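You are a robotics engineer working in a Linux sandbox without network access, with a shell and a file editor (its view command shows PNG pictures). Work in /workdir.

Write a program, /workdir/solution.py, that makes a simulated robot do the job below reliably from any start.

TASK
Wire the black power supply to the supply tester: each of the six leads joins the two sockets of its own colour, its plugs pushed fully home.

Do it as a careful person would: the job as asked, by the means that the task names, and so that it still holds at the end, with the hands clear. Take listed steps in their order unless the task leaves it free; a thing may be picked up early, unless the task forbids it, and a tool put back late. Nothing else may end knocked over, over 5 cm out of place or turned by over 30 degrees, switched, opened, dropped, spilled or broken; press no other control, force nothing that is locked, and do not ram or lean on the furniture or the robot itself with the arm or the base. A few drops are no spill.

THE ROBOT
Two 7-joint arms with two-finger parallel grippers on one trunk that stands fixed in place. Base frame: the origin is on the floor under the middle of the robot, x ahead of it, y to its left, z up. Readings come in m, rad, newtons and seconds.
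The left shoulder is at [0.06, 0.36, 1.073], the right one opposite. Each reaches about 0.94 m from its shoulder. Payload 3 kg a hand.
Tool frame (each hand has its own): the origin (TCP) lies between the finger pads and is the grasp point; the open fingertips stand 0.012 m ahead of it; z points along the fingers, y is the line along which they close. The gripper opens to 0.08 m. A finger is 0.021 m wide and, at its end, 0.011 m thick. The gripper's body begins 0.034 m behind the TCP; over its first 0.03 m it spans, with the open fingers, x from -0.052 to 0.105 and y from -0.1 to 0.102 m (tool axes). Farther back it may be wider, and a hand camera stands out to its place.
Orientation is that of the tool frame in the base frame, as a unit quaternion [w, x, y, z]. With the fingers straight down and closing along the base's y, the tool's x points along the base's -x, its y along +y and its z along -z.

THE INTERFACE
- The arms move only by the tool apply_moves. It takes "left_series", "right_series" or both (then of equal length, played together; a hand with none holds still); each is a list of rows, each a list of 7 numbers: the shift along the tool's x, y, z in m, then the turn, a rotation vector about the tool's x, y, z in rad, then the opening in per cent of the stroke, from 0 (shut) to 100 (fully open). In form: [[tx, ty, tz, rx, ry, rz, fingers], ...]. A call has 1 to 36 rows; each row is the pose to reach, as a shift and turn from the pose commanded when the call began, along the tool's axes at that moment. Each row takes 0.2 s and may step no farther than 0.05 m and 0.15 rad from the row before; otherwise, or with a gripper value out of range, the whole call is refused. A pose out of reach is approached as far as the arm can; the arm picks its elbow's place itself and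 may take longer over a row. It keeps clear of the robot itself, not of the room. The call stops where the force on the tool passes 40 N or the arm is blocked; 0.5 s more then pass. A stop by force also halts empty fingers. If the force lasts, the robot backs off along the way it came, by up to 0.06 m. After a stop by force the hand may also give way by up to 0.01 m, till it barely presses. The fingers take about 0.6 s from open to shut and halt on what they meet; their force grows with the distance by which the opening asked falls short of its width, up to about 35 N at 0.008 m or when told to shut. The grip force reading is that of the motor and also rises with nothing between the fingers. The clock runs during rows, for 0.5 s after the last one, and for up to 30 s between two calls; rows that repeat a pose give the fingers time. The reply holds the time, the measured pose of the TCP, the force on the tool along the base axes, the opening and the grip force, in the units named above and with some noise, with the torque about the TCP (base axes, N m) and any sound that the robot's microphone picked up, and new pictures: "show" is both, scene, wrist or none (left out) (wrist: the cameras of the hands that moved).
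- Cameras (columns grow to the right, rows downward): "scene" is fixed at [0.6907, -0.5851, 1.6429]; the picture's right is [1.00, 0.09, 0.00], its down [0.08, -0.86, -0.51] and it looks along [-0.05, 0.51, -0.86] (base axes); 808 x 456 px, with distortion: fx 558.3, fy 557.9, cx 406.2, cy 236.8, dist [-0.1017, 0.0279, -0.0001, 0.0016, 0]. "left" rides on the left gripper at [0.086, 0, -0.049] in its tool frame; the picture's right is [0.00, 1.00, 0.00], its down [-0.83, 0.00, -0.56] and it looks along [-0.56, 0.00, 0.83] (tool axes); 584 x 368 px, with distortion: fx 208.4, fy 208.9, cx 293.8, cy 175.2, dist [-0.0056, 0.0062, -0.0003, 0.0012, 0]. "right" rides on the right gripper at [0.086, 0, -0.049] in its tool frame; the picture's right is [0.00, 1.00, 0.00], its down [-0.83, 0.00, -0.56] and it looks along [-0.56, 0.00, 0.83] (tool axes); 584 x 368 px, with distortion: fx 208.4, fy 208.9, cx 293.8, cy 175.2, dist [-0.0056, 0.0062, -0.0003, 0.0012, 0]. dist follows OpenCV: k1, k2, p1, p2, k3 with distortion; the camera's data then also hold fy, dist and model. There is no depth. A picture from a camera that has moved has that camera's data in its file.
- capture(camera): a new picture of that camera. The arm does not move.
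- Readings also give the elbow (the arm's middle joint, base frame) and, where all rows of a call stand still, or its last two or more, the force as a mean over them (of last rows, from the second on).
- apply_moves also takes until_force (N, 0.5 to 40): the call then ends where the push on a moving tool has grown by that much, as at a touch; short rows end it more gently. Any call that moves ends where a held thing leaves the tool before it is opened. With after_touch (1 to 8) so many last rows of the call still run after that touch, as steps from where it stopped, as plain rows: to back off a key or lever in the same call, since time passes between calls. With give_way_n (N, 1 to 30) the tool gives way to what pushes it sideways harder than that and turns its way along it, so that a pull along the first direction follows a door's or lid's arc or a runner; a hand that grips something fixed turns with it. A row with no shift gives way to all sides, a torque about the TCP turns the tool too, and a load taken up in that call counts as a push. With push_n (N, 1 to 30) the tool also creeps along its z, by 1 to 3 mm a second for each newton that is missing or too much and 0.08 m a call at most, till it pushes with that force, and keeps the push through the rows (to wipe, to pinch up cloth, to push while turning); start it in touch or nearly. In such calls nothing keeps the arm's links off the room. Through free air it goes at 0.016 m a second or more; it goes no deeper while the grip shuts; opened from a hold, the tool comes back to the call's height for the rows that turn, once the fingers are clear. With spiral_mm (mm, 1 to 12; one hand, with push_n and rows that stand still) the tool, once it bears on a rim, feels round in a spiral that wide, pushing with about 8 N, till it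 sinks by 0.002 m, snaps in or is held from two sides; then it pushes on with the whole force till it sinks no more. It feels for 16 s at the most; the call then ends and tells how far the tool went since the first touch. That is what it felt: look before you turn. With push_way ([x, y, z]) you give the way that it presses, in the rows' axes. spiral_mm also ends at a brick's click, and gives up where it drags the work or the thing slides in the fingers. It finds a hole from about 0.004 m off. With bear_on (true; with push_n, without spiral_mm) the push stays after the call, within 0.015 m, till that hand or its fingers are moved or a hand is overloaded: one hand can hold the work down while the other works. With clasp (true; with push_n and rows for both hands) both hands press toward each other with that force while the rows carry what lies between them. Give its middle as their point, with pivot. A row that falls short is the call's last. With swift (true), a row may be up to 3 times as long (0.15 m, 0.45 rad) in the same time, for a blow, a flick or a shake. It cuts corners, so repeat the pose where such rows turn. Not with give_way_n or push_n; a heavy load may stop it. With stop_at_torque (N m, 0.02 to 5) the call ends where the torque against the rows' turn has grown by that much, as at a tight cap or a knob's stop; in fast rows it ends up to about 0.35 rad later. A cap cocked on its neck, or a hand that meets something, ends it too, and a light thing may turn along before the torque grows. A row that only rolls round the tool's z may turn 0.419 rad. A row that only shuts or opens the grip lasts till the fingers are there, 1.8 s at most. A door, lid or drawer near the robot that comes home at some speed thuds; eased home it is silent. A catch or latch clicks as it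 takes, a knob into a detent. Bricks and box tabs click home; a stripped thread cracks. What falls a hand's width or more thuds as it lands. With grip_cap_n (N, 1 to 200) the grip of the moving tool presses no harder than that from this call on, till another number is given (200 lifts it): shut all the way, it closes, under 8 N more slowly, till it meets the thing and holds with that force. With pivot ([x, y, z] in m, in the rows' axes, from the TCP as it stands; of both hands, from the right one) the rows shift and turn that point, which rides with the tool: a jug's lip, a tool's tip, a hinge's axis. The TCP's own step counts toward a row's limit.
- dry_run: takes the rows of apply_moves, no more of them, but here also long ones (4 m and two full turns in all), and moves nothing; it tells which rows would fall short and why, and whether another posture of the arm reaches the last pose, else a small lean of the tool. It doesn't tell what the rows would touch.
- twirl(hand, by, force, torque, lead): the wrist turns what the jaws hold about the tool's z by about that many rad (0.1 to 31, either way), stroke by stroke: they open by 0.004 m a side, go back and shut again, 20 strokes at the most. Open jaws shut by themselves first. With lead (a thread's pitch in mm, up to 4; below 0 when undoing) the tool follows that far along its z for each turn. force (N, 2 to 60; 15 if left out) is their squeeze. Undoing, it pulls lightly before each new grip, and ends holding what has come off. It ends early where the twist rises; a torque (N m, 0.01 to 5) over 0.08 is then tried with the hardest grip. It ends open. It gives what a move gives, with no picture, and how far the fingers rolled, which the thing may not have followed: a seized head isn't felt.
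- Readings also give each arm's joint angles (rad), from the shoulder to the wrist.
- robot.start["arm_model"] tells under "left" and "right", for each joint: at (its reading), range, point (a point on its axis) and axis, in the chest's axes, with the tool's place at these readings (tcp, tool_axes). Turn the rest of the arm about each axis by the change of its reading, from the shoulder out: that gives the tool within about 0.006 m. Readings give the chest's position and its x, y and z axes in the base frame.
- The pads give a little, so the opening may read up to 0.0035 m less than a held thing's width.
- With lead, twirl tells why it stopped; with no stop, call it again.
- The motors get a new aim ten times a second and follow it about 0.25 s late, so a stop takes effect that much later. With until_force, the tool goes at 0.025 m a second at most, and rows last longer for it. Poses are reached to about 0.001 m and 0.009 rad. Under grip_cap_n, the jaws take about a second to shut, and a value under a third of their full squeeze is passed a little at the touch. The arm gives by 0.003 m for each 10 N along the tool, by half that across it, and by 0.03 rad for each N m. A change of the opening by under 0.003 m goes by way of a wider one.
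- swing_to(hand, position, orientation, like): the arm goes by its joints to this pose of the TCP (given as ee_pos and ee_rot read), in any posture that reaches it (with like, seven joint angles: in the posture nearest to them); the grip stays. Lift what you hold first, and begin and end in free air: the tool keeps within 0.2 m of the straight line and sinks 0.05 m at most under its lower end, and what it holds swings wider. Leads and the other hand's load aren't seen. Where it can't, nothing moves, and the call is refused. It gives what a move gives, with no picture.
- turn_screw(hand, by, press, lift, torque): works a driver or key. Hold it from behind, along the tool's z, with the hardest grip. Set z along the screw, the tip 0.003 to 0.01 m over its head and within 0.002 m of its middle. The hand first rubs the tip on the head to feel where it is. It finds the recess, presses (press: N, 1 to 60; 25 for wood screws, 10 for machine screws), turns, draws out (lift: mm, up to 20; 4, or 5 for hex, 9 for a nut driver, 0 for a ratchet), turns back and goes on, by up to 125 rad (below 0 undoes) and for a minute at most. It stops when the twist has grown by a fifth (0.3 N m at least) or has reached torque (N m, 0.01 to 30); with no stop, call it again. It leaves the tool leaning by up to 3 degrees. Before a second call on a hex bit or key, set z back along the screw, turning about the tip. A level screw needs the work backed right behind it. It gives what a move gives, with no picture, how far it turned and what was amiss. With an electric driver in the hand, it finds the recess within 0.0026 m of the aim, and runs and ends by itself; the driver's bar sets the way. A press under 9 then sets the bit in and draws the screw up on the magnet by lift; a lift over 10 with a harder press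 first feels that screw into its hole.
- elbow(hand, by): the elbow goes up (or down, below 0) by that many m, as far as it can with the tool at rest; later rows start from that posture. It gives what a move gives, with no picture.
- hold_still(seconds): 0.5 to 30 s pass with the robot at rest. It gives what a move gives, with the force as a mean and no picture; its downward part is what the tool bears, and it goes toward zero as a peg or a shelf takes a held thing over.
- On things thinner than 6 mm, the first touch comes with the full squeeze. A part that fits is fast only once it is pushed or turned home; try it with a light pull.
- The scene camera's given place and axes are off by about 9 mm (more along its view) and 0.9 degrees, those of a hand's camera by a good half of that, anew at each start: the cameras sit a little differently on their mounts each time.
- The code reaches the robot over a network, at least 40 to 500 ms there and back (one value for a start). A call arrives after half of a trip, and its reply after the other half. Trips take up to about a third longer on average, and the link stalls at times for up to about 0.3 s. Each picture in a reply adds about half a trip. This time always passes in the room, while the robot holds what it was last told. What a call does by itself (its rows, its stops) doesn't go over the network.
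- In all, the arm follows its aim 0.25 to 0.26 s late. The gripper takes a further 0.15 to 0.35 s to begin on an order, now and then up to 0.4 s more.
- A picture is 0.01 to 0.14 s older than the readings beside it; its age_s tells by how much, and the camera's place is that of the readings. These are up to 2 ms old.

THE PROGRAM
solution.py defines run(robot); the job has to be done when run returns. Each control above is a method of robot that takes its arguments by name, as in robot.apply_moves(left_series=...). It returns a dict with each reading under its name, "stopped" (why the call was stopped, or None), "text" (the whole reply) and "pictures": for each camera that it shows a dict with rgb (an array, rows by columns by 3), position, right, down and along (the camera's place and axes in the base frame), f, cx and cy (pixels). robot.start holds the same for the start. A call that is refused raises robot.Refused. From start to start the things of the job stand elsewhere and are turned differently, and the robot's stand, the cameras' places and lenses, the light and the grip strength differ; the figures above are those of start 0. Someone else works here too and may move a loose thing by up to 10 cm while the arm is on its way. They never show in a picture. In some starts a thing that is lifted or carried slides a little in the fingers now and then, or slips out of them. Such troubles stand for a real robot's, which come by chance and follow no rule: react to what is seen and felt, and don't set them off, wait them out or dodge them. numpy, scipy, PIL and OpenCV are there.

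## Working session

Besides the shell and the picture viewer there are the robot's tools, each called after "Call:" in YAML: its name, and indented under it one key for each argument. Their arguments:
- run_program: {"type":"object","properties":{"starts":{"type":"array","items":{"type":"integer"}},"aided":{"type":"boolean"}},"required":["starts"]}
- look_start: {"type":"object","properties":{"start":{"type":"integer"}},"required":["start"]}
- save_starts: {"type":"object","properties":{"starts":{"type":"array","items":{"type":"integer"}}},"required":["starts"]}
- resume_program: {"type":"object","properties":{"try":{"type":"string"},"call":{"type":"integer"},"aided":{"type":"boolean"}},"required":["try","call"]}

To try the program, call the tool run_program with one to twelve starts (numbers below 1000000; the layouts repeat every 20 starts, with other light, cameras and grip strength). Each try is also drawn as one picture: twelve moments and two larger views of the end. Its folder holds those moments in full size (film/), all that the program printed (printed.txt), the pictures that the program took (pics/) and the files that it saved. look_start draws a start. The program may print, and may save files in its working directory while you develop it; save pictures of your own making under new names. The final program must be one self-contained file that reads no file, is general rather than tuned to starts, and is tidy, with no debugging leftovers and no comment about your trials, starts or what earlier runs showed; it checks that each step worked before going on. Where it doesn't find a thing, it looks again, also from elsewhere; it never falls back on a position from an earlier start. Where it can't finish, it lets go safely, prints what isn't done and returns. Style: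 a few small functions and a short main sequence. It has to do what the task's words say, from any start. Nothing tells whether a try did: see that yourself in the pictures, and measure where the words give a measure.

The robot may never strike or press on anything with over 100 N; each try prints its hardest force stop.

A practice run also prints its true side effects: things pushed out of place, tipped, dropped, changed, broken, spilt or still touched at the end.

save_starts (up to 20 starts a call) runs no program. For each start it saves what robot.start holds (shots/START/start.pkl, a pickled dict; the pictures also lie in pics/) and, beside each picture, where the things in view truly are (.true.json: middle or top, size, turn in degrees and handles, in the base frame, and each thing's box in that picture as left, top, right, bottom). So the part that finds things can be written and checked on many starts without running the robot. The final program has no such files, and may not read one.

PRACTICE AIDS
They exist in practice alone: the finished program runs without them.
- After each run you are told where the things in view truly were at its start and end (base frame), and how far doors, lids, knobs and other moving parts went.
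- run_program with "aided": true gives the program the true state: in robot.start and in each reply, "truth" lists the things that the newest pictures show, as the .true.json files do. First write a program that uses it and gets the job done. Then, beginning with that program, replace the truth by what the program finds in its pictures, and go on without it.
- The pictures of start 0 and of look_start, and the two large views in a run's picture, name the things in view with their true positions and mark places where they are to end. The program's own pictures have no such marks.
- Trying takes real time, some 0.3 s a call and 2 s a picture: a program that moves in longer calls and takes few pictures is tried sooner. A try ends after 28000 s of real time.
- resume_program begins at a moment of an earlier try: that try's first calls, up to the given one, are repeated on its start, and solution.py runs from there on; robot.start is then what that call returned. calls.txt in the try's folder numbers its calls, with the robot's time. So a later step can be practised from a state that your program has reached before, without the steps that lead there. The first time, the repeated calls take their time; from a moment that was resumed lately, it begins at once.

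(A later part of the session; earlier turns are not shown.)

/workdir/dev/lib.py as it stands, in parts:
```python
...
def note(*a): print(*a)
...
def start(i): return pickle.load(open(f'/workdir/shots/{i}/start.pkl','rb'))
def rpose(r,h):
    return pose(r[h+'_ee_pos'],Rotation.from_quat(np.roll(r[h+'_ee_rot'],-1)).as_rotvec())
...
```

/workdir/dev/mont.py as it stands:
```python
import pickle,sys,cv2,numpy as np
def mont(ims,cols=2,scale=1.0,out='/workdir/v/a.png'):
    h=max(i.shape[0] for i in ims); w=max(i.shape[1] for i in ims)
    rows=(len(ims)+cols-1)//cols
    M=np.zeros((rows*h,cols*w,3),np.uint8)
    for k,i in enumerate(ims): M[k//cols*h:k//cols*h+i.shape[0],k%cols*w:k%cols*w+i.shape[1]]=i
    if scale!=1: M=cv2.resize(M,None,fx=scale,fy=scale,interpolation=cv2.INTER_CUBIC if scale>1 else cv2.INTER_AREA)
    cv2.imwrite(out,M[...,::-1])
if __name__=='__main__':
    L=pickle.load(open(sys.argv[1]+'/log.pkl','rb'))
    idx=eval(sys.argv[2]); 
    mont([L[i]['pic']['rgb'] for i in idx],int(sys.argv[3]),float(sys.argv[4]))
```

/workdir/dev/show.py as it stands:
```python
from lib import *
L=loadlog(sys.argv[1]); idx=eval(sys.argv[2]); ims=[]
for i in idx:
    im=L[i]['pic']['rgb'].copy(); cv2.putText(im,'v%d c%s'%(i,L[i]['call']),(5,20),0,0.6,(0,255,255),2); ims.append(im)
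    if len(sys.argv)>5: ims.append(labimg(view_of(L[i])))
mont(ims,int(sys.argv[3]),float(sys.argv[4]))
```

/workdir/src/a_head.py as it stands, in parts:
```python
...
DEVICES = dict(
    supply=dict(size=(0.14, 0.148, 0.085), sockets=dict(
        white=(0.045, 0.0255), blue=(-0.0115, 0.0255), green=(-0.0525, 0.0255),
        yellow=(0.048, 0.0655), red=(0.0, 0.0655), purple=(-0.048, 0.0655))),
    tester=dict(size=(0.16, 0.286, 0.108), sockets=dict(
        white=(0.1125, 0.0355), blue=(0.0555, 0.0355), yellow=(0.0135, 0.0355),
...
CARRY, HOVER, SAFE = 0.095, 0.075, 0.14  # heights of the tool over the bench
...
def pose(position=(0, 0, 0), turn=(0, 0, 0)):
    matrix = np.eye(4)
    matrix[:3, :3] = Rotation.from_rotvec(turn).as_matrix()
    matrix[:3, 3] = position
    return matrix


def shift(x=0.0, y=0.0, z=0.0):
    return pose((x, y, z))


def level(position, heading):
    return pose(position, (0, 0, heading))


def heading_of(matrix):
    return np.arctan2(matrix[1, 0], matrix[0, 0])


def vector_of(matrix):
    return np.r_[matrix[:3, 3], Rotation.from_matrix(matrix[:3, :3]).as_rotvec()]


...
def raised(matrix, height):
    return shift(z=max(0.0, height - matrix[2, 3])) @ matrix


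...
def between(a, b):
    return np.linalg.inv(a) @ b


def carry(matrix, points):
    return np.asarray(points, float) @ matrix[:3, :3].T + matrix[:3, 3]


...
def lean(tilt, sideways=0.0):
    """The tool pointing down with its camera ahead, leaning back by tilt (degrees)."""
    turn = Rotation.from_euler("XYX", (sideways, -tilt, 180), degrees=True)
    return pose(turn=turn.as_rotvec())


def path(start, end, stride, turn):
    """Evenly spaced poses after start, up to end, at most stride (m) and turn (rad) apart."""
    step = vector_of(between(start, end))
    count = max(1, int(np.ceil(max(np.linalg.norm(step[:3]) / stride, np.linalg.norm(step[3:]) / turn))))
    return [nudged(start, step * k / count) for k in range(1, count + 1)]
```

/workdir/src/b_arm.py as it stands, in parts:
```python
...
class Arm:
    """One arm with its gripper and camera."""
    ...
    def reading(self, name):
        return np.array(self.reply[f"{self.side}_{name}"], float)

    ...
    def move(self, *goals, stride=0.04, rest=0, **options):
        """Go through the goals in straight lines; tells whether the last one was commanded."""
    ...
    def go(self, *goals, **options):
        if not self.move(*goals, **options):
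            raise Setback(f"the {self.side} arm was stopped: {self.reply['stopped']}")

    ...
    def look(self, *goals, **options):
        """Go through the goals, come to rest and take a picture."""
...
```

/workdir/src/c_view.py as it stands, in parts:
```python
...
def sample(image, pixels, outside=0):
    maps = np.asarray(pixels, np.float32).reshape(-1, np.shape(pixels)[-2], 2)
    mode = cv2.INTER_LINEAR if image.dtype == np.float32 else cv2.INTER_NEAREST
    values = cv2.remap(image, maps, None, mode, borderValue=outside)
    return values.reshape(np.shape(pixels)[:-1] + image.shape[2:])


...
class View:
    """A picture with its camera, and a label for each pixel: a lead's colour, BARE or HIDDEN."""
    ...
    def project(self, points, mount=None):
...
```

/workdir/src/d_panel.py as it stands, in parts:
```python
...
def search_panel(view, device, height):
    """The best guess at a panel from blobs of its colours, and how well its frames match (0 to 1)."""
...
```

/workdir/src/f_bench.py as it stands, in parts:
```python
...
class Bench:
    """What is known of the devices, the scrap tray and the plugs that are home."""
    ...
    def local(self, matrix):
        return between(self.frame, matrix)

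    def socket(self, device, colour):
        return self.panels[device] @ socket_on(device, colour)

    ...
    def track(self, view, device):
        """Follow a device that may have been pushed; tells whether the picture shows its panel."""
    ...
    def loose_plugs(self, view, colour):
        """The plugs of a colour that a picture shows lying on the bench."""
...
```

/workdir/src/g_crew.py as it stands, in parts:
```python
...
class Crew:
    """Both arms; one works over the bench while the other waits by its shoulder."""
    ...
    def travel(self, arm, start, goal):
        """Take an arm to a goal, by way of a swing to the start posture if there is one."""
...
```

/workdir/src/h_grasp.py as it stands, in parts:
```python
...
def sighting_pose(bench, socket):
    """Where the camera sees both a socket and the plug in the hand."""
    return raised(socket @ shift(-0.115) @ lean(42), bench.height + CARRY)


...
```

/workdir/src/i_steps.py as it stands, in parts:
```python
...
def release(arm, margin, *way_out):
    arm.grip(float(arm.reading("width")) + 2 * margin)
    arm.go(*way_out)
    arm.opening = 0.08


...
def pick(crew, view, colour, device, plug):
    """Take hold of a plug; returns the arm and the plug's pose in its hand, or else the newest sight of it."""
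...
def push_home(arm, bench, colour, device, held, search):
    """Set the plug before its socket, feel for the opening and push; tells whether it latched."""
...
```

View /workdir/v/a.png

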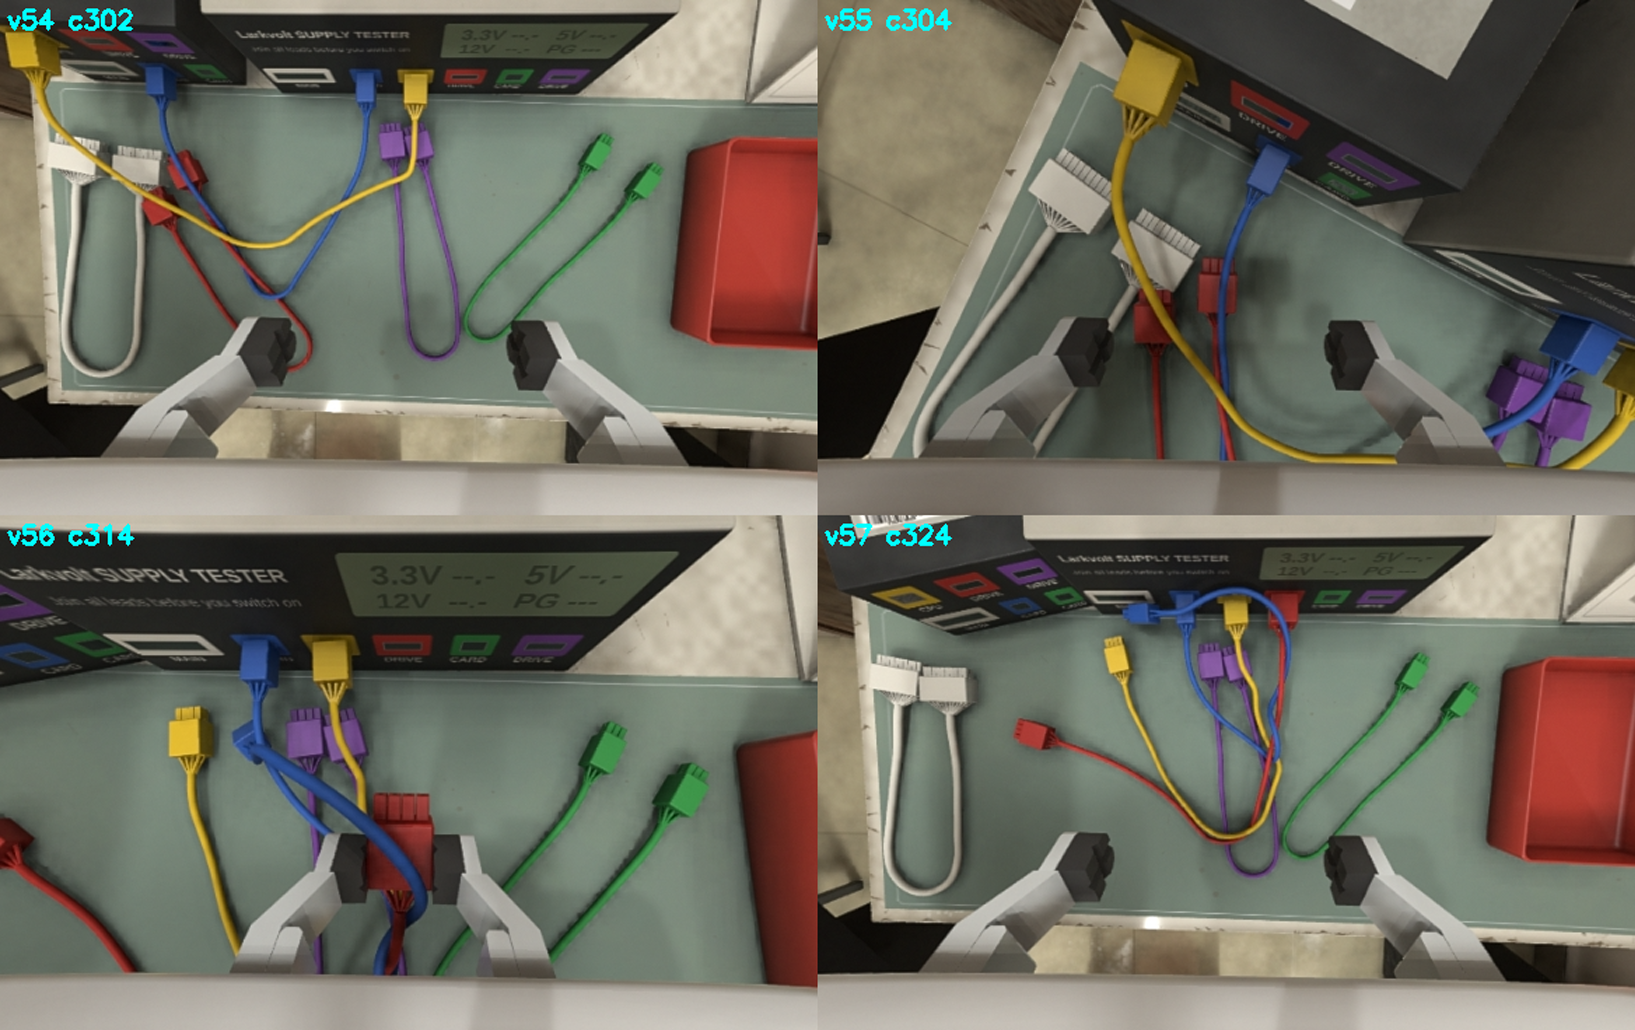

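```bash
cd /workdir && dev/n 007_start5 1 200 150 | grep -v "\] plug\|\] hold\|\] sight"
```

```text
[14 24 v7] mount left 5 [-0.0033 0.0012 -0.0065 -0. -0.0055 0.0024] 0.1653 [array([ 0.701 , -0.1432, 0.7414, 0.717 ]), array([0.5343, 0.0382, 0.7414, 
[16 34 v8] MOVE blue supply [-0.0544 0.0944 0.1409]
[24 51 v9] pinch 0.03 [ 0.0002 -0.001 0. 0.002 0.0006 -0.0001] 0.757 [0.5 0.4 1.2]
[25 52 v9] width 0.0148 0.016 35
[34 79 v10] pushed True [ 0.0005 0.0003 -0.0001 -0.0008 0.0238 -0.008 ] [-0.8 -1.3 0.6]
[38 86 v11] MOVE blue tester [-0.0483 0.0523 -0.6874]
[42 96 v12] apply_moves None stopped in row 2 (left hand): the force on the tool changed by as much as was asked; the commanded pose now li []
[42 96 v12] SETBACK the left arm was stopped: stopped in row 2 (left hand): the force on the tool changed by as much as was asked; the commanded pose 
[45 101 v13] MOVE blue tester [-0.0482 0.0523 -0.6863]
[49 110 v14] apply_moves None stopped in row 2 (left hand): the force on the tool changed by as much as was asked; the commanded pose now li []
[49 110 v14] SETBACK the left arm was stopped: stopped in row 2 (left hand): the force on the tool changed by as much as was asked; the commanded pose
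[52 115 v15] MOVE blue tester [-0.0485 0.0525 -0.6793]
[56 125 v16] apply_moves None stopped in row 2 (left hand): the force on the tool changed by as much as was asked; the commanded pose now li []
[56 125 v16] SETBACK the left arm was stopped: stopped in row 2 (left hand): the force on the tool changed by as much as was asked; the commanded pose
[59 130 v17] MOVE blue tester [-0.0484 0.0523 -0.6852]
[63 140 v18] apply_moves None stopped in row 2 (left hand): the force on the tool changed by as much as was asked; the commanded pose now li []
[63 140 v18] SETBACK the left arm was stopped: stopped in row 2 (left hand): the force on the tool changed by as much as was asked; the commanded pose
[66 145 v19] MOVE white tester [-0.051 0.2485 -0.163 ]
[74 160 v20] pinch 0.059 [-0.0013 0.001 0.0003 0.0012 0.0053 0.0008] 0.756 [0.3 0.2 0. ]
[75 163 v20] width 0.0443 0.045 30
[84 188 v21] pushed True [ 0.0005 0.0012 0.0005 -0.0003 0.0332 0.0083] [-1.8 -0.2 -0.3]
[86 192 v21] apply_moves pop None []
[88 195 v22] MOVE white supply [-0.0626 0.2614 0.5697]
[96 210 v23] pinch 0.059 [-0.0001 -0.0004 0.0003 -0.0014 -0.0038 0.0034] 0.7566 [-0.7 -0.3 0. ]
[97 212 v23] width 0.0436 0.045 30
[105 234 v24] pushed True [-0.0003 0.0005 0.0005 -0.0003 0.0212 -0.0075] [-1.4 -0.3 -1.2]
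[111 245 v26] MOVE green supply [-0.097 -0.1869 0.2838]
[121 266 v29] mount right 3 [ 0.0019 -0.0047 -0.0049 -0.0058 0.0126 0.0003] 0.1759 [array([ 0.6999, -0.1408, 0.7414, 0.7135]), array([0.5342, 0.0396, 
[129 287 v30] apply_moves None stopped in row 8 (right hand): the force on the tool changed by as much as was asked; the commanded pose now l []
[129 287 v30] pinch 0.03 [ 0.0042 0.0014 -0.0072 -0.0105 -0.0043 0.0011] 0.7652 [0.3 0.9 0.9]
[129 287 v30] SETBACK the fingers came down on something
[132 293 v31] MOVE green supply [-0.0968 -0.1872 0.2689]
[140 310 v32] apply_moves None stopped in row 8 (right hand): the force on the tool changed by as much as was asked; the commanded pose now l []
[140 310 v32] pinch 0.03 [ 0.0036 0.001 -0.0071 -0.0056 -0.0074 -0.0047] 0.7649 [ 0.9 -0.4 1.2]
[140 310 v32] SETBACK the fingers came down on something
[143 316 v33] MOVE green supply [-0.0969 -0.1868 0.2713]
[151 333 v34] apply_moves None stopped in row 8 (right hand): the force on the tool changed by as much as was asked; the commanded pose now l []
[151 333 v34] pinch 0.03 [ 0.0034 0.0006 -0.0071 -0.009 -0.0052 -0.0096] 0.7647 [-0.8 0. 3. ]
[151 333 v34] SETBACK the fingers came down on something
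[154 339 v35] MOVE green supply [-0.0969 -0.1868 0.2704]
[161 361 v36] apply_moves None stopped in row 8 (right hand): the force on the tool changed by as much as was asked; the commanded pose now l []
[161 361 v36] pinch 0.03 [ 0.0041 0. -0.007 -0.0086 -0.0074 -0.0017] 0.765 [ 0.7 0.7 -0.8]
[161 361 v36] SETBACK the fingers came down on something
[164 366 v37] MOVE green supply [-0.0969 -0.1867 0.2207]
[172 388 v38] apply_moves None stopped in row 8 (right hand): the force on the tool changed by as much as was asked; the commanded pose now l []
[172 388 v38] pinch 0.03 [ 0.0061 0. -0.0055 -0.0105 -0.0101 -0.0024] 0.7647 [-1.4 1. 1.2]
[172 388 v38] SETBACK the fingers came down on something
[175 394 v39] MOVE yellow supply [-0.0748 -0.101 -0.1697]
[185 418 v40] pinch 0.034 [-0.0016 0.0005 0.0001 -0.0013 0.0028 0.0037] 0.7558 [0.1 0.8 0.6]
[186 420 v40] width 0.019 0.02 40
[195 455 v41] pushed True [-0.0008 -0.0016 0.0004 -0.0037 0.0158 -0.0022] [-0.3 -2.1 -1.1]
[201 469 v42] MOVE yellow tester [-0.1228 -0.0393 -1.1144]
[213 496 v43] pinch 0.034 [ 0.0019 0.0001 -0.0019 0.0072 0.0087 -0.0049] 0.7595 [0.3 0.5 2.1]
[214 498 v43] width 0.0191 0.02 30
[223 521 v44] pushed True [ 0.0012 0.0006 -0.0025 -0.0003 0.0223 0.0149] [-1.7 0.2 0.2]
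[227 528 v45] MOVE red tester [-0.1067 0.1286 -0.2028]
[239 554 v46] pinch 0.037 [ 0.0001 -0.0004 -0.003 -0.0032 0.0009 -0.0031] 0.7595 [0.9 0.4 2.7]
[240 556 v46] width 0.0225 0.023 30
[242 567 v46] apply_moves pop, pop, pop None []
[248 584 v47] pushed True [ 0.0003 -0.0029 0.0008 0.0157 0.0411 0.0291] [-0.2 -2.5 -0.5]
[254 602 v48] MOVE red supply [-0.0961 0.1843 0.991 ]
[262 618 v49] pinch 0.037 [ 0.0008 -0.0012 -0.0021 0.0003 0.002 -0.0033] 0.7591 [-0.1 -0.3 0.3]
[263 620 v49] width 0.0222 0.023 30
[272 642 v50] pushed True [ 0.0061 0.0053 0.0007 0.0078 0.0419 -0.0171] [-0.5 -0.7 -0.8]
[290 679 v55] SETBACK no loose purple plug is to be seen
[309 719 v60] SETBACK no loose purple plug is to be seen
[328 759 v65] SETBACK no loose purple plug is to be seen
[347 799 v70] SETBACK no loose purple plug is to be seen
[366 839 v75] SETBACK no loose purple plug is to be seen
[369 843 v76] cpu 94.1479
```

View /workdir/runs/007_start5/film.png

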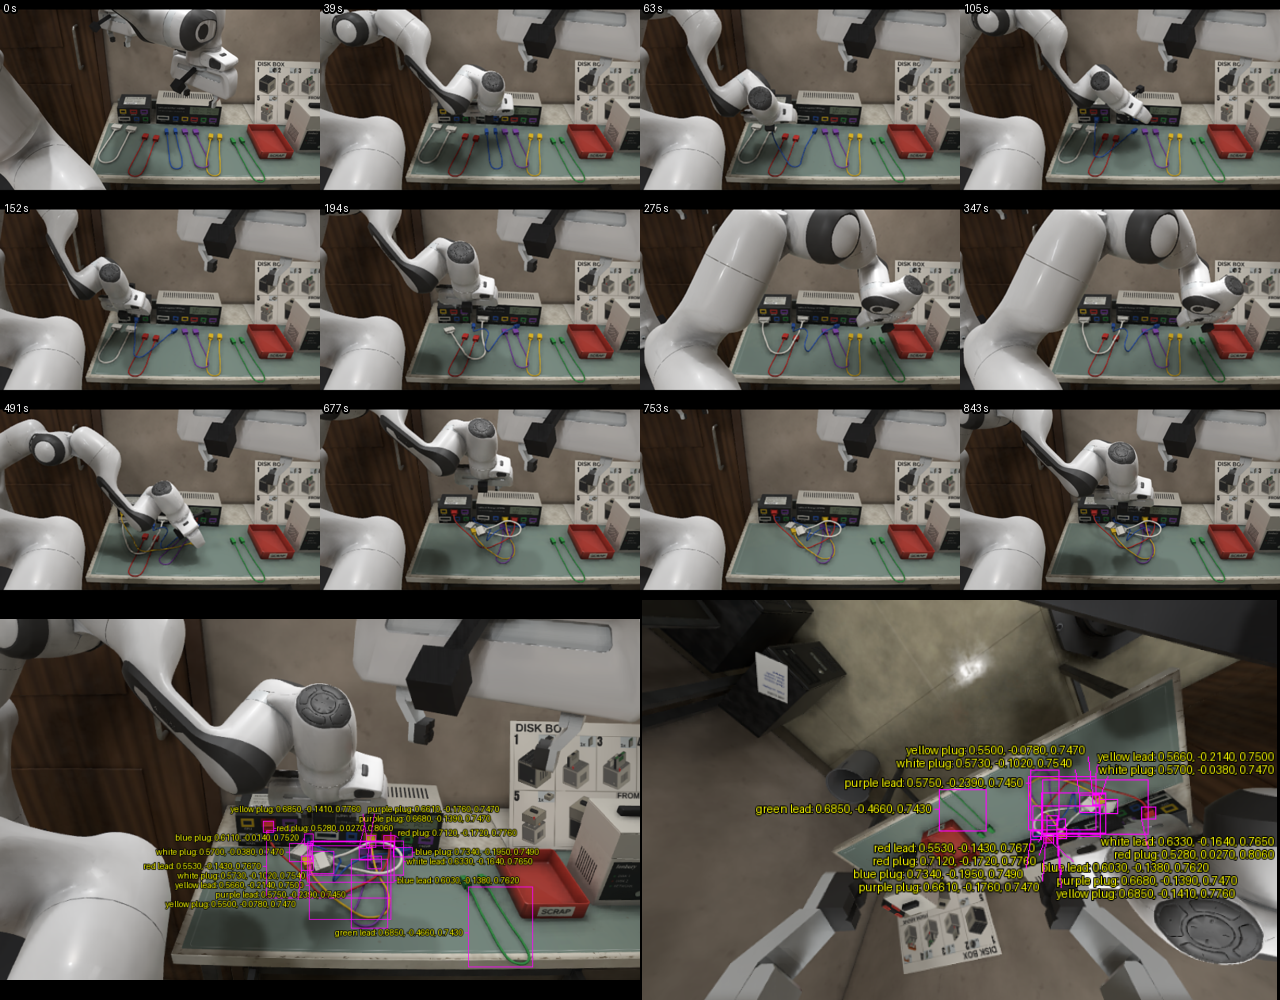

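```bash
cd /workdir && cat > dev/t12.py <<'E'
from lib import *
P=pickle.load(open('/workdir/dev/panels.pkl','rb'))
print(type(P), list(P.items())[0] if isinstance(P,dict) else P[0])
E
python3 dev/t12.py; cat dev/t7.py; ls shots/3 shots/3/pics; head -c 900 shots/3/pics/*scene.true.json
```

```text
<class 'dict'> (0, array([[ 0.695, -0.719,  0.   ,  0.776],
       [ 0.719,  0.695,  0.   , -0.079],
       [ 0.   ,  0.   ,  1.   ,  0.74 ],
       [ 0.   ,  0.   ,  0.   ,  1.   ]]))
from lib import *
np.set_printoptions(suppress=True,linewidth=200,precision=3)
P={}
for i in range(20):
    s=start(i)
    v=View(s['pictures']['right'],tool=rpose(s,'right'))
    T,sc=search_panel(v,'tester',0.74)
    P[i]=T
    print(i,vector_of(T)[[0,1,5]],'shoulders',carry(np.linalg.inv(T),[(0.06,0.36,0),(0.06,-0.36,0)])[:,:2].ravel(),'hands',carry(np.linalg.inv(T),[s['left_ee_pos'],s['right_ee_pos']]).ravel(), np.array(s['chest position']))
pickle.dump(P,open('/workdir/dev/panels.pkl','wb'))
s=start(0); v=View(s['pictures']['scene'])
print(carry(np.linalg.inv(P[0]),v.ground([(243,92),(280,130),(322,160)],0)))
mont([start(i)['pictures'][c]['rgb'] for i in (0,13) for c in ('scene','left')],2,1.1)
shots/3:
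pics
start.pkl

shots/3/pics:
000_left.json
000_left.png
000_left.true.json
000_right.json
000_right.png
000_right.true.json
000_scene.json
000_scene.png
000_scene.true.json
{"time_s": 0.0, "things": [{"name": "white lead", "centre": [0.311, -0.06, 0.744], "corners": [[0.418, -0.04, 0.747], [0.384, 0.02, 0.747], [0.23, -0.08, 0.743], [0.259, -0.122, 0.743]], "top_z": 0.748, "box": [252, 204, 348, 238]}, {"name": "white plug", "centre": [0.404, 0.031, 0.747], "size": [0.045, 0.015, 0.043], "yaw": -61.0, "tilt": 90, "foot_top_z": [0.74, 0.755], "box": [346, 196, 367, 214]}, {"name": "white plug", "centre": [0.437, -0.029, 0.747], "size": [0.045, 0.015, 0.043], "yaw": -61.0, "tilt": 90, "foot_top_z": [0.74, 0.755], "box": [348, 215, 371, 235]}, {"name": "red lead", "centre": [0.434, -0.214, 0.743], "corners": [[0.396, -0.289, 0.742], [0.515, -0.15, 0.747], [0.479, -0.121, 0.747], [0.367, -0.267, 0.742]], "top_z": 0.748, "box": [267, 257, 374, 313]}, {"name": "red plug", "centre": [0.493, -0.103, 0.747], "size": [0.023, 0.015, 0.043], "yaw": -39.0, "tilt": 90, "
```

```bash
cd /workdir && cat > dev/t12.py <<'E'
from lib import *
P=pickle.load(open('/workdir/dev/panels.pkl','rb'))
ims=[]
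for i in range(20):
    s=start(i)
    v=View(s['pictures']['right'],tool=rpose(s,'right'))
    sc=View(s['pictures']['scene'])
    T,score=search_panel(sc,'tester',0.74)
    if score<0.5: T=P[i]; sc=v
    x,y=np.meshgrid(np.arange(0.03,-0.33,-0.002),np.arange(0.42,-0.4,-0.002),indexing='ij')
    pts=carry(T,np.dstack([x,y,0*x+0.005]))
    im=sample(sc.picture['rgb'].astype(np.float32),sc.project(pts)).astype(np.uint8).copy()
    cv2.putText(im,str(i),(5,20),0,0.6,(0,255,255),2)
    ims.append(im)
mont(ims,4,1.0)
E
python3 dev/t12.py
```

```text
(no output)
```

View /workdir/v/a.png

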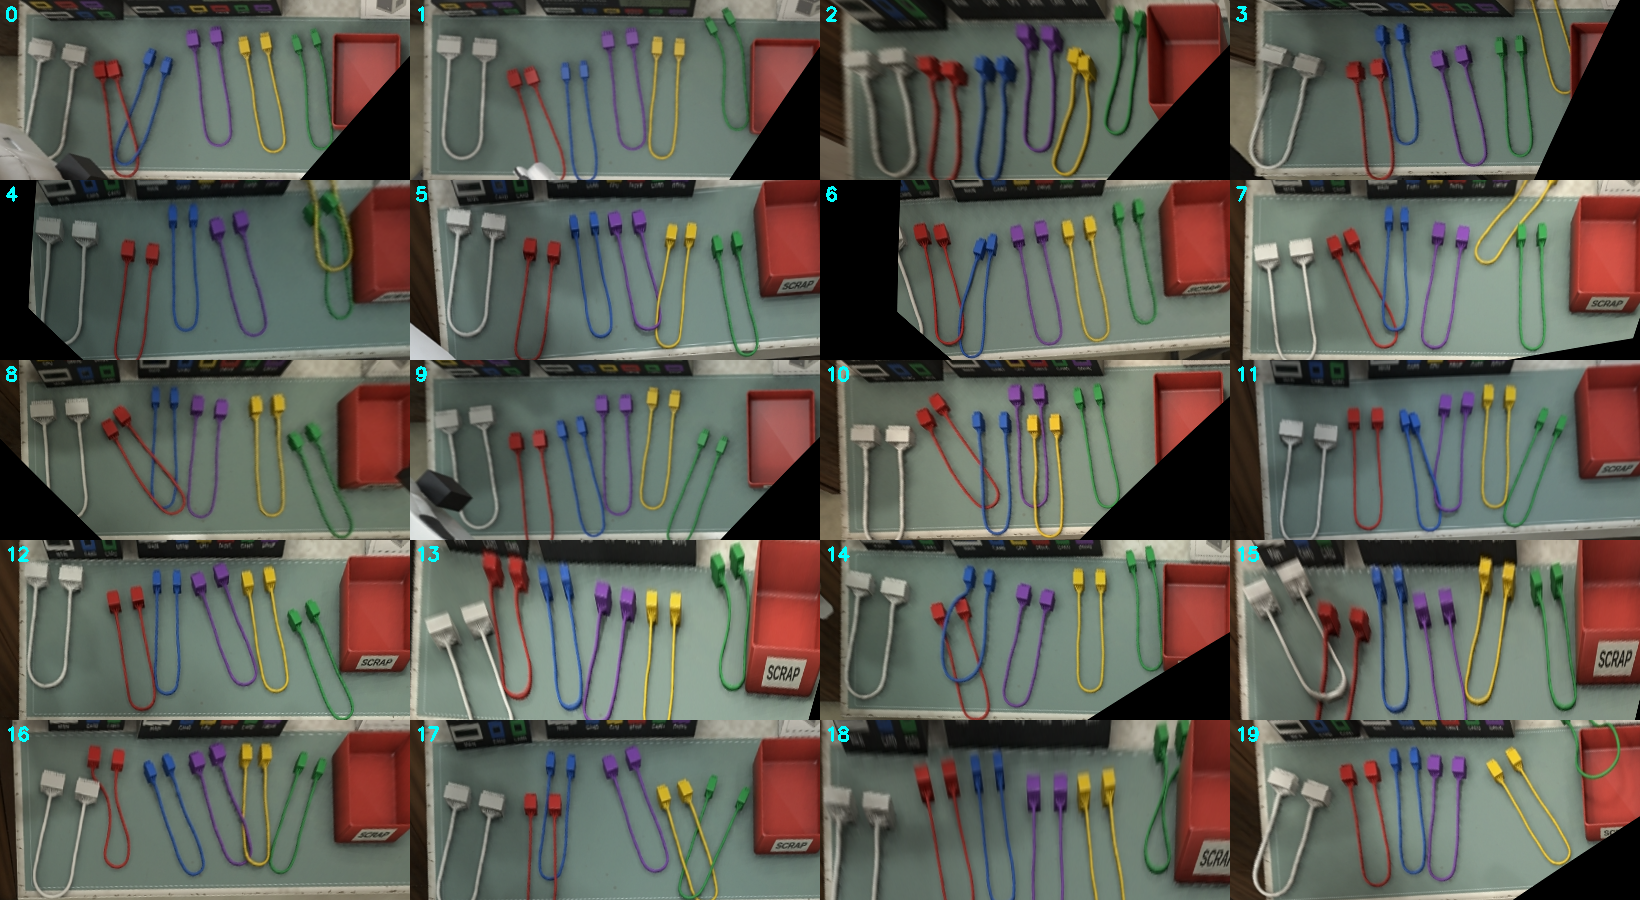

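```bash
cd /workdir && cat > dev/t13.py <<'E'
from lib import *
P=pickle.load(open('/workdir/dev/panels.pkl','rb'))
ims=[]
for i in (3,4,7,19,18,14):
    s=start(i)
    ims.append(cv2.resize(s['pictures']['scene']['rgb'],(808,456)))
    for cam in ('scene','right','left'):
        T=json.load(open(f'/workdir/shots/{i}/pics/000_{cam}.true.json'))['things']
        for t in T:
            if t['name'] in('yellow plug','green plug') and cam=='scene': print(i,t['name'],carry(np.linalg.inv(P[i]),t['centre']),t['yaw']+90-np.degrees(heading_of(P[i])),t['tilt'])
            if t['name'] in('yellow lead','green lead') and cam=='scene': print(i,t['name'],carry(np.linalg.inv(P[i]),t['corners'])[:,:2].ravel(),t['top_z'])
mont(ims,2,1.0)
E
python3 dev/t13.py
```

```text
3 yellow lead [-0.12  -0.265  0.062 -0.218  0.05  -0.176 -0.125 -0.233] 0.748
3 yellow plug [ 0.071 -0.17   0.007] 17.0 90
3 yellow plug [ 0.083 -0.212  0.007] 17.0 90
3 green lead [-0.251 -0.179 -0.065 -0.162 -0.07  -0.123 -0.254 -0.152] 0.748
4 yellow lead [-0.137 -0.262  0.034 -0.225  0.022 -0.183 -0.148 -0.216] 0.76
4 yellow plug [ 0.043 -0.177  0.008] 16.0 90
4 yellow plug [ 0.055 -0.218  0.007] 16.0 90
4 green lead [-0.235 -0.27  -0.046 -0.237 -0.069 -0.205 -0.241 -0.245] 0.748
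7 yellow lead [ 0.034 -0.21   0.055 -0.172 -0.095 -0.067 -0.114 -0.092] 0.748
7 yellow plug [ 0.074 -0.182  0.007] -28.0 90
7 yellow plug [ 0.053 -0.22   0.007] -28.0 90
7 green lead [-0.278 -0.193 -0.091 -0.194 -0.091 -0.154 -0.278 -0.165] 0.748
19 yellow lead [-0.217 -0.256 -0.063 -0.157 -0.087 -0.121 -0.238 -0.232] 0.748
19 yellow plug [-0.068 -0.108  0.007] 34.0 90
19 yellow plug [-0.043 -0.144  0.007] 34.0 90
19 green lead [-0.105 -0.339  0.05  -0.283  0.029 -0.249 -0.117 -0.296] 0.807
18 yellow lead [-0.286 -0.171 -0.1   -0.148 -0.107 -0.105 -0.288 -0.139] 0.748
18 yellow plug [-0.085 -0.102  0.007] 9.0 90
18 yellow plug [-0.078 -0.145  0.007] 9.0 90
18 green lead [-0.015 -0.283 -0.026 -0.245 -0.196 -0.224 -0.2   -0.25 ] 0.748
14 yellow lead [-0.256 -0.132 -0.07  -0.142 -0.069 -0.098 -0.252 -0.1  ] 0.748
14 yellow plug [-0.046 -0.099  0.007] -1.0 90
14 yellow plug [-0.047 -0.143  0.007] -1.0 90
14 green lead [-0.208 -0.258 -0.021 -0.247 -0.03  -0.208 -0.211 -0.227] 0.748
```

View /workdir/v/a.png

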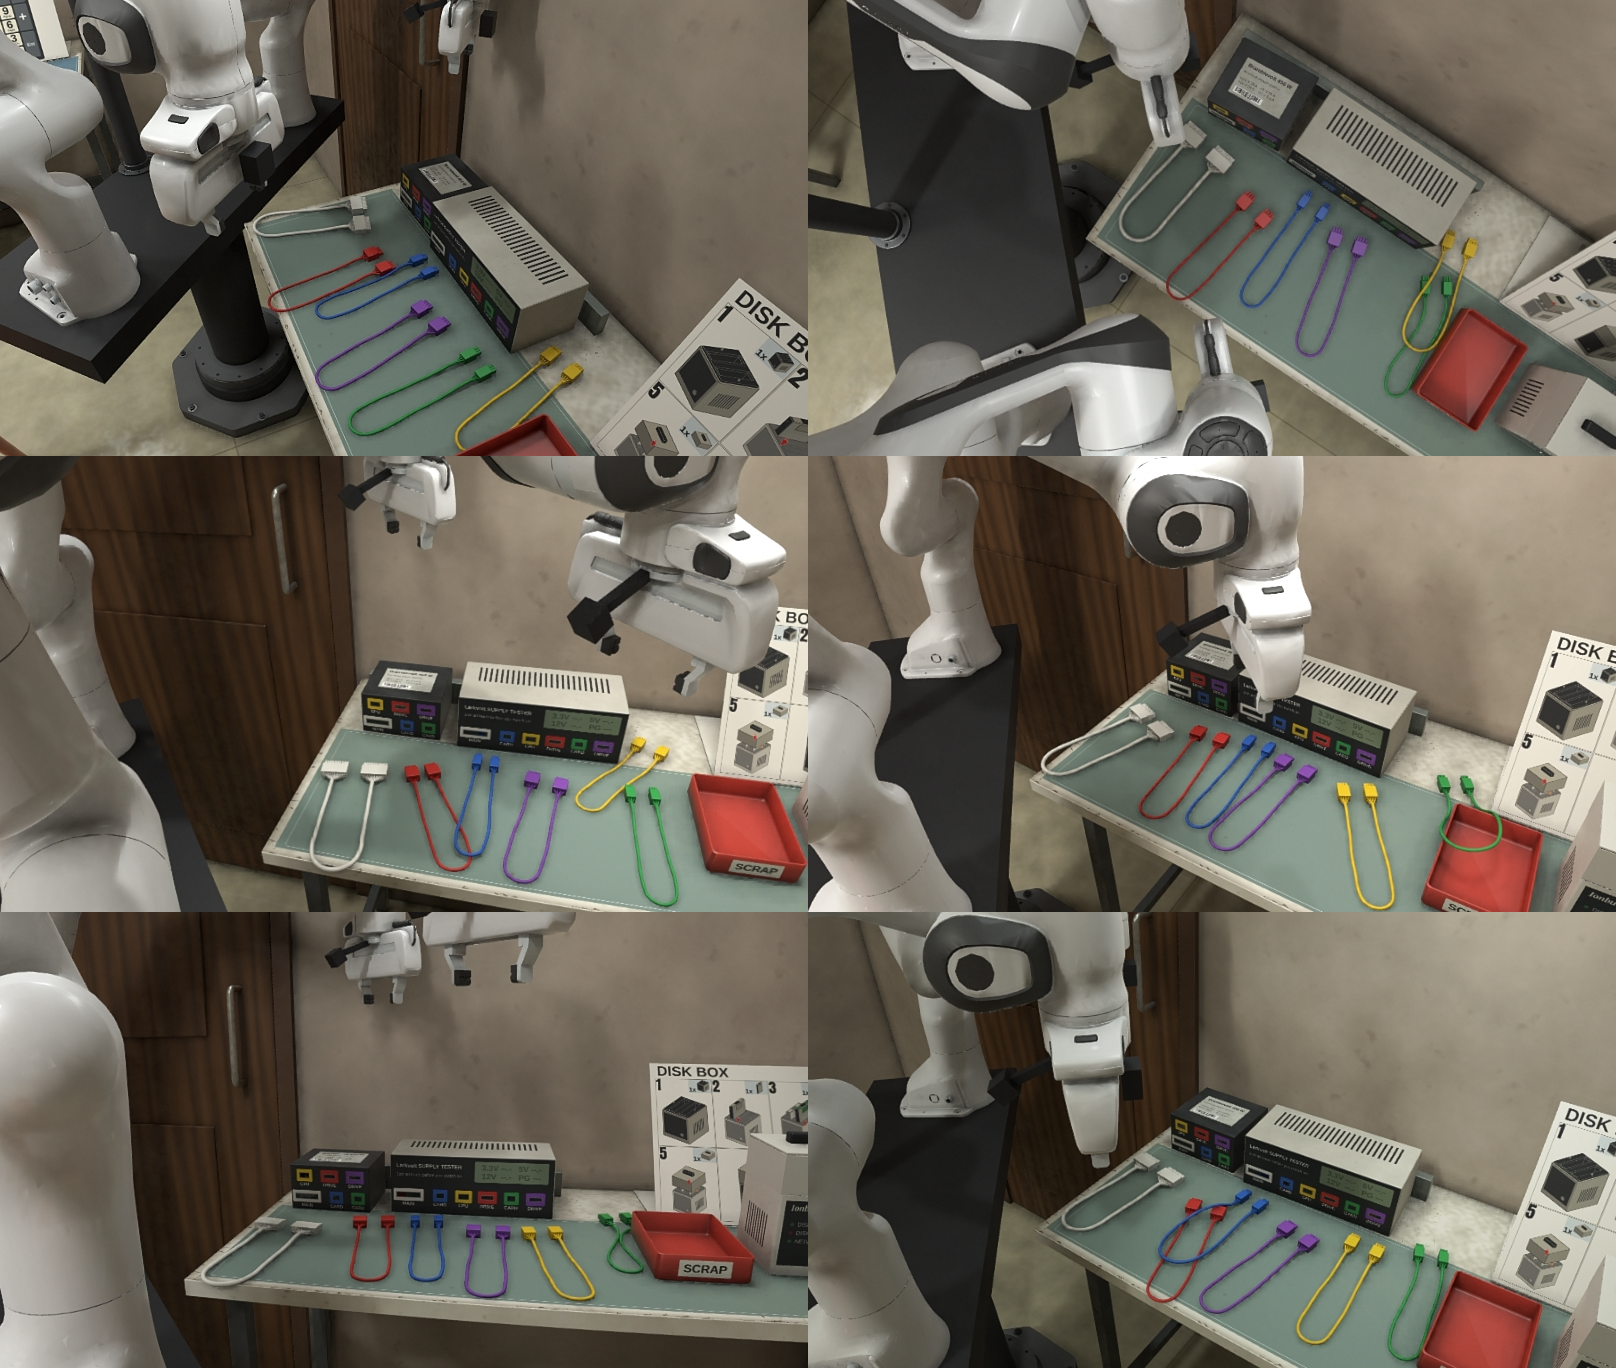

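```bash
cd /workdir && python3 dev/show.py 007_start5 "[12,20,21,22,46,47]" 2 1.3
```

```text
(no output)
```

View /workdir/v/a.png

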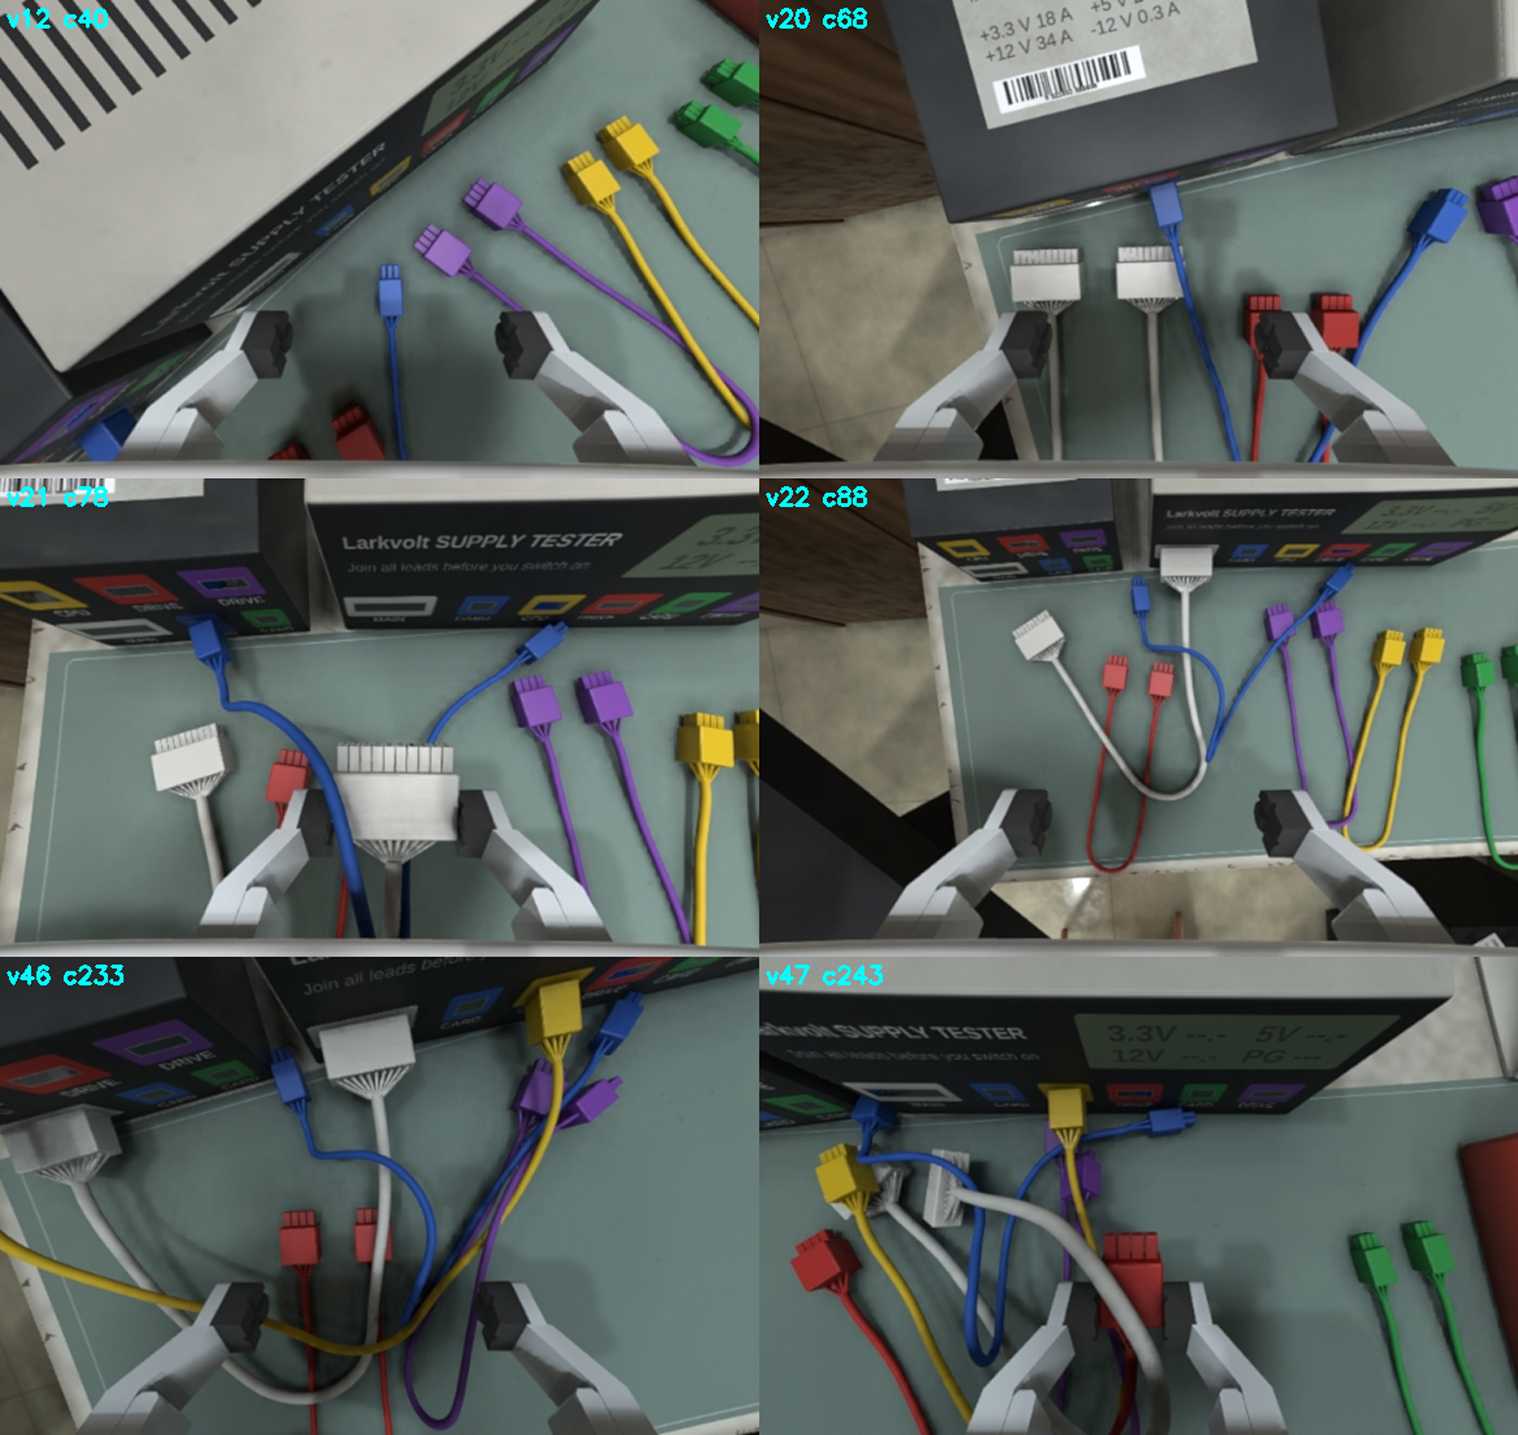

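```bash
cd /workdir && grep "mount\|travel" runs/007_start5/notes.txt | cut -c1-220 | sed -n '1,60p' | grep "mount\|^\[2[0-3]" ; cat > dev/e5.py <<'E'

def scan4(crew, arm):
    views = []
    for x, y, tilt in ((-0.08, 0.22, 12), (-0.08, -0.08, 12), (-0.25, -0.06, 42), (-0.25, 0.2, 42)):
        goal = crew.bench.frame @ shift(x, y, 0.25) @ lean(tilt) @ shift(-0.086, 0, 0.049)
        plan = crew.plan([goal], [arm])
        if plan:
            crew.travel(*plan, goal)
            views.append(arm.look())
        note("scan", x, y, plan is not None)
    return views

def run(robot):
    import pickle
    s = pickle.load(open('/workdir/shots/5/start.pkl', 'rb'))
    robot.start = dict(s, **{k: v for k, v in robot.start.items() if k != 'pictures'})
    crew = Crew.__new__(Crew)
    crew.arms = [Arm(robot, side) for side in ("left", "right")]
    crew.arms[0].mount[:] = [-0.0033, 0.0012, -0.0065, -0., -0.0055, 0.0024]
    crew.arms[1].mount[:] = [0.0019, -0.0047, -0.0049, -0.0058, 0.0126, 0.0003]
    for a in crew.arms: a.calibrated = True
    bench = crew.bench = Bench(level((0.6999, -0.1408, 0.7414), 0.7135))
    bench.panels['supply'] = level((0.5342, 0.0396, 0.7414), 0.7135)
    bench.filled = {(d, c) for d in DEVICES for c in ('white', 'yellow')}
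    arm = crew.active = min(crew.arms, key=lambda a: a.pose[2, 3])
    views = scan4(crew, arm)
    for d in DEVICES: bench.track(views[-1], d)
    plugs = bench.loose_plugs(views[-1], 'red')
    plug = max(plugs, key=lambda p: bench.local(p)[1, 3])
    arm, view, held = pick(crew, views[-1], 'red', 'tester', plug)
    arm.look(raised(arm.aim, bench.height + CARRY), until_force=4)
    for goal in path(arm.aim, sighting_pose(bench, bench.socket('tester', 'red')), 0.05, 1):
        arm.move(goal, rest=2, show='both')
        View(arm.reply['pictures'][arm.side]); View(arm.reply['pictures']['scene'])
        note('step', arm.reading('ft_force'))
    view = arm.look()
    bench.track(view, 'tester')
    ok = push_home(arm, bench, 'red', 'tester', held, 4)
    sock = bench.socket('tester', 'red')
    for k in range(14):
        arm.move(pose(-0.0007 * sock[:3, 0]) @ arm.aim, rest=3)
        note('pull', k, vector_of(between(sock, arm.pose @ held))[0], arm.reading('ft_force') @ sock[:3, 0])
        if 'pop' in str(arm.reply.get('heard')): break
    arm.go(pose(-0.02 * sock[:3, 0]) @ arm.aim)
    view = arm.look(sighting_pose(bench, sock))
    bench.track(view, 'tester')
    ok = push_home(arm, bench, 'red', 'tester', held, 4)
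    release(arm, 0.003, raised(pose(-0.008 * sock[:3, 0]) @ arm.aim, bench.height + SAFE))
    bench.filled.add(('tester', 'red'))
    scan4(crew, arm)
    import pickle
    pickle.dump(bench.panels, open('panels.pkl', 'wb'))
E
dev/mk dev/e5.py
```

```text
[14 24 v7] mount left 5 [-0.0033  0.0012 -0.0065 -0.     -0.0055  0.0024] 0.1653 [array([ 0.701 , -0.1432,  0.7414,  0.717 ]), array([0.5343, 0.0382, 0.7414, 0.7822])]
[121 266 v29] mount right 3 [ 0.0019 -0.0047 -0.0049 -0.0058  0.0126  0.0003] 0.1759 [array([ 0.6999, -0.1408,  0.7414,  0.7135]), array([0.5342, 0.0396, 0.7414, 0.7834])]
[200 468 v41] travel right True 0.0025 [-0.2  0.   0.5  2.5  1.1  0.2  1.7]
[206 483 v42] travel left True 0.0025 [ 0.7  1.   0.2  1.3 -0.8  0.5 -2.2]
[226 527 v44] travel left False 0.0031 [ 0.9  0.5  0.1  1.7 -0.6  1.1 -1.1]
[232 542 v45] travel right True 0.0025 [ 0.3  0.4  0.2  2.6  0.2 -0.4 -3.4]
```

Call:
resume_program:
  try: "007_start5"
  call: 233
  aided: true

```text
start 5: the program ran to its end; ended at 720 s after 74 calls; force stops 0; side effects: none; picture: runs/008_start5/film.png
truly, at the start (base frame, m): white lead middle [0.365, -0.036, 0.744]; white plug middle [0.451, 0.062, 0.747], turned -57.0 degrees; white plug middle [0.489, 0.004, 0.747], turned -57.0 degrees; red lead middle [0.408, -0.164, 0.743]; red plug middle [0.5, -0.079, 0.747], turned -58.0 degrees; red plug middle [0.525, -0.119, 0.747], turned -58.0 degrees; blue lead middle [0.527, -0.223, 0.743]; blue plug middle [0.59, -0.117, 0.747], turned -40.0 degrees; blue plug middle [0.621, -0.142, 0.747], turned -40.0 degrees; purple lead middle [0.591, -0.288, 0.745]; purple plug middle [0.648, -0.173, 0.747], turned -36.0 degrees; purple plug middle [0.681, -0.207, 0.747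], turned -36.0 degrees; yellow lead middle [0.61, -0.353, 0.745]; yellow plug middle [0.7, -0.273, 0.748], turned -59.0 degrees; yellow plug middle [0.726, -0.301, 0.747], turned -57.0 degrees; green lead middle [0.685, -0.466, 0.743]
truly, at the end (base frame, m): white lead middle [0.488, -0.112, 0.758]; white plug middle [0.496, 0.039, 0.747], turned -22.0 degrees; white plug middle [0.619, -0.065, 0.776], turned -49.0 degrees; red lead middle [0.556, -0.188, 0.76]; red plug middle [0.712, -0.171, 0.776], turned -49.0 degrees; red plug middle [0.533, -0.1, 0.75], turned 3.0 degrees; blue lead middle [0.565, -0.103, 0.762]; blue plug middle [0.526, 0.001, 0.753], turned -66.0 degrees; blue plug middle [0.675, -0.127, 0.748], turned 44.0 degrees; purple lead middle [0.527, -0.203, 0.747]; purple plug middle [0.649, -0.171, 0.747], turned -86.0 degrees; purple plug middle [0.65, -0.207, 0.749], turned -79.0 degrees; yellow lead middle [0.461, -0.121, 0.771]; yellow plug middle [0.492, 0.064, 0.806], turned -44.0 degrees; yellow plug middle [0.598, -0.237, 0.748], turned -104.0 degrees; green lead middle [0.685, -0.466, 0.743]
```

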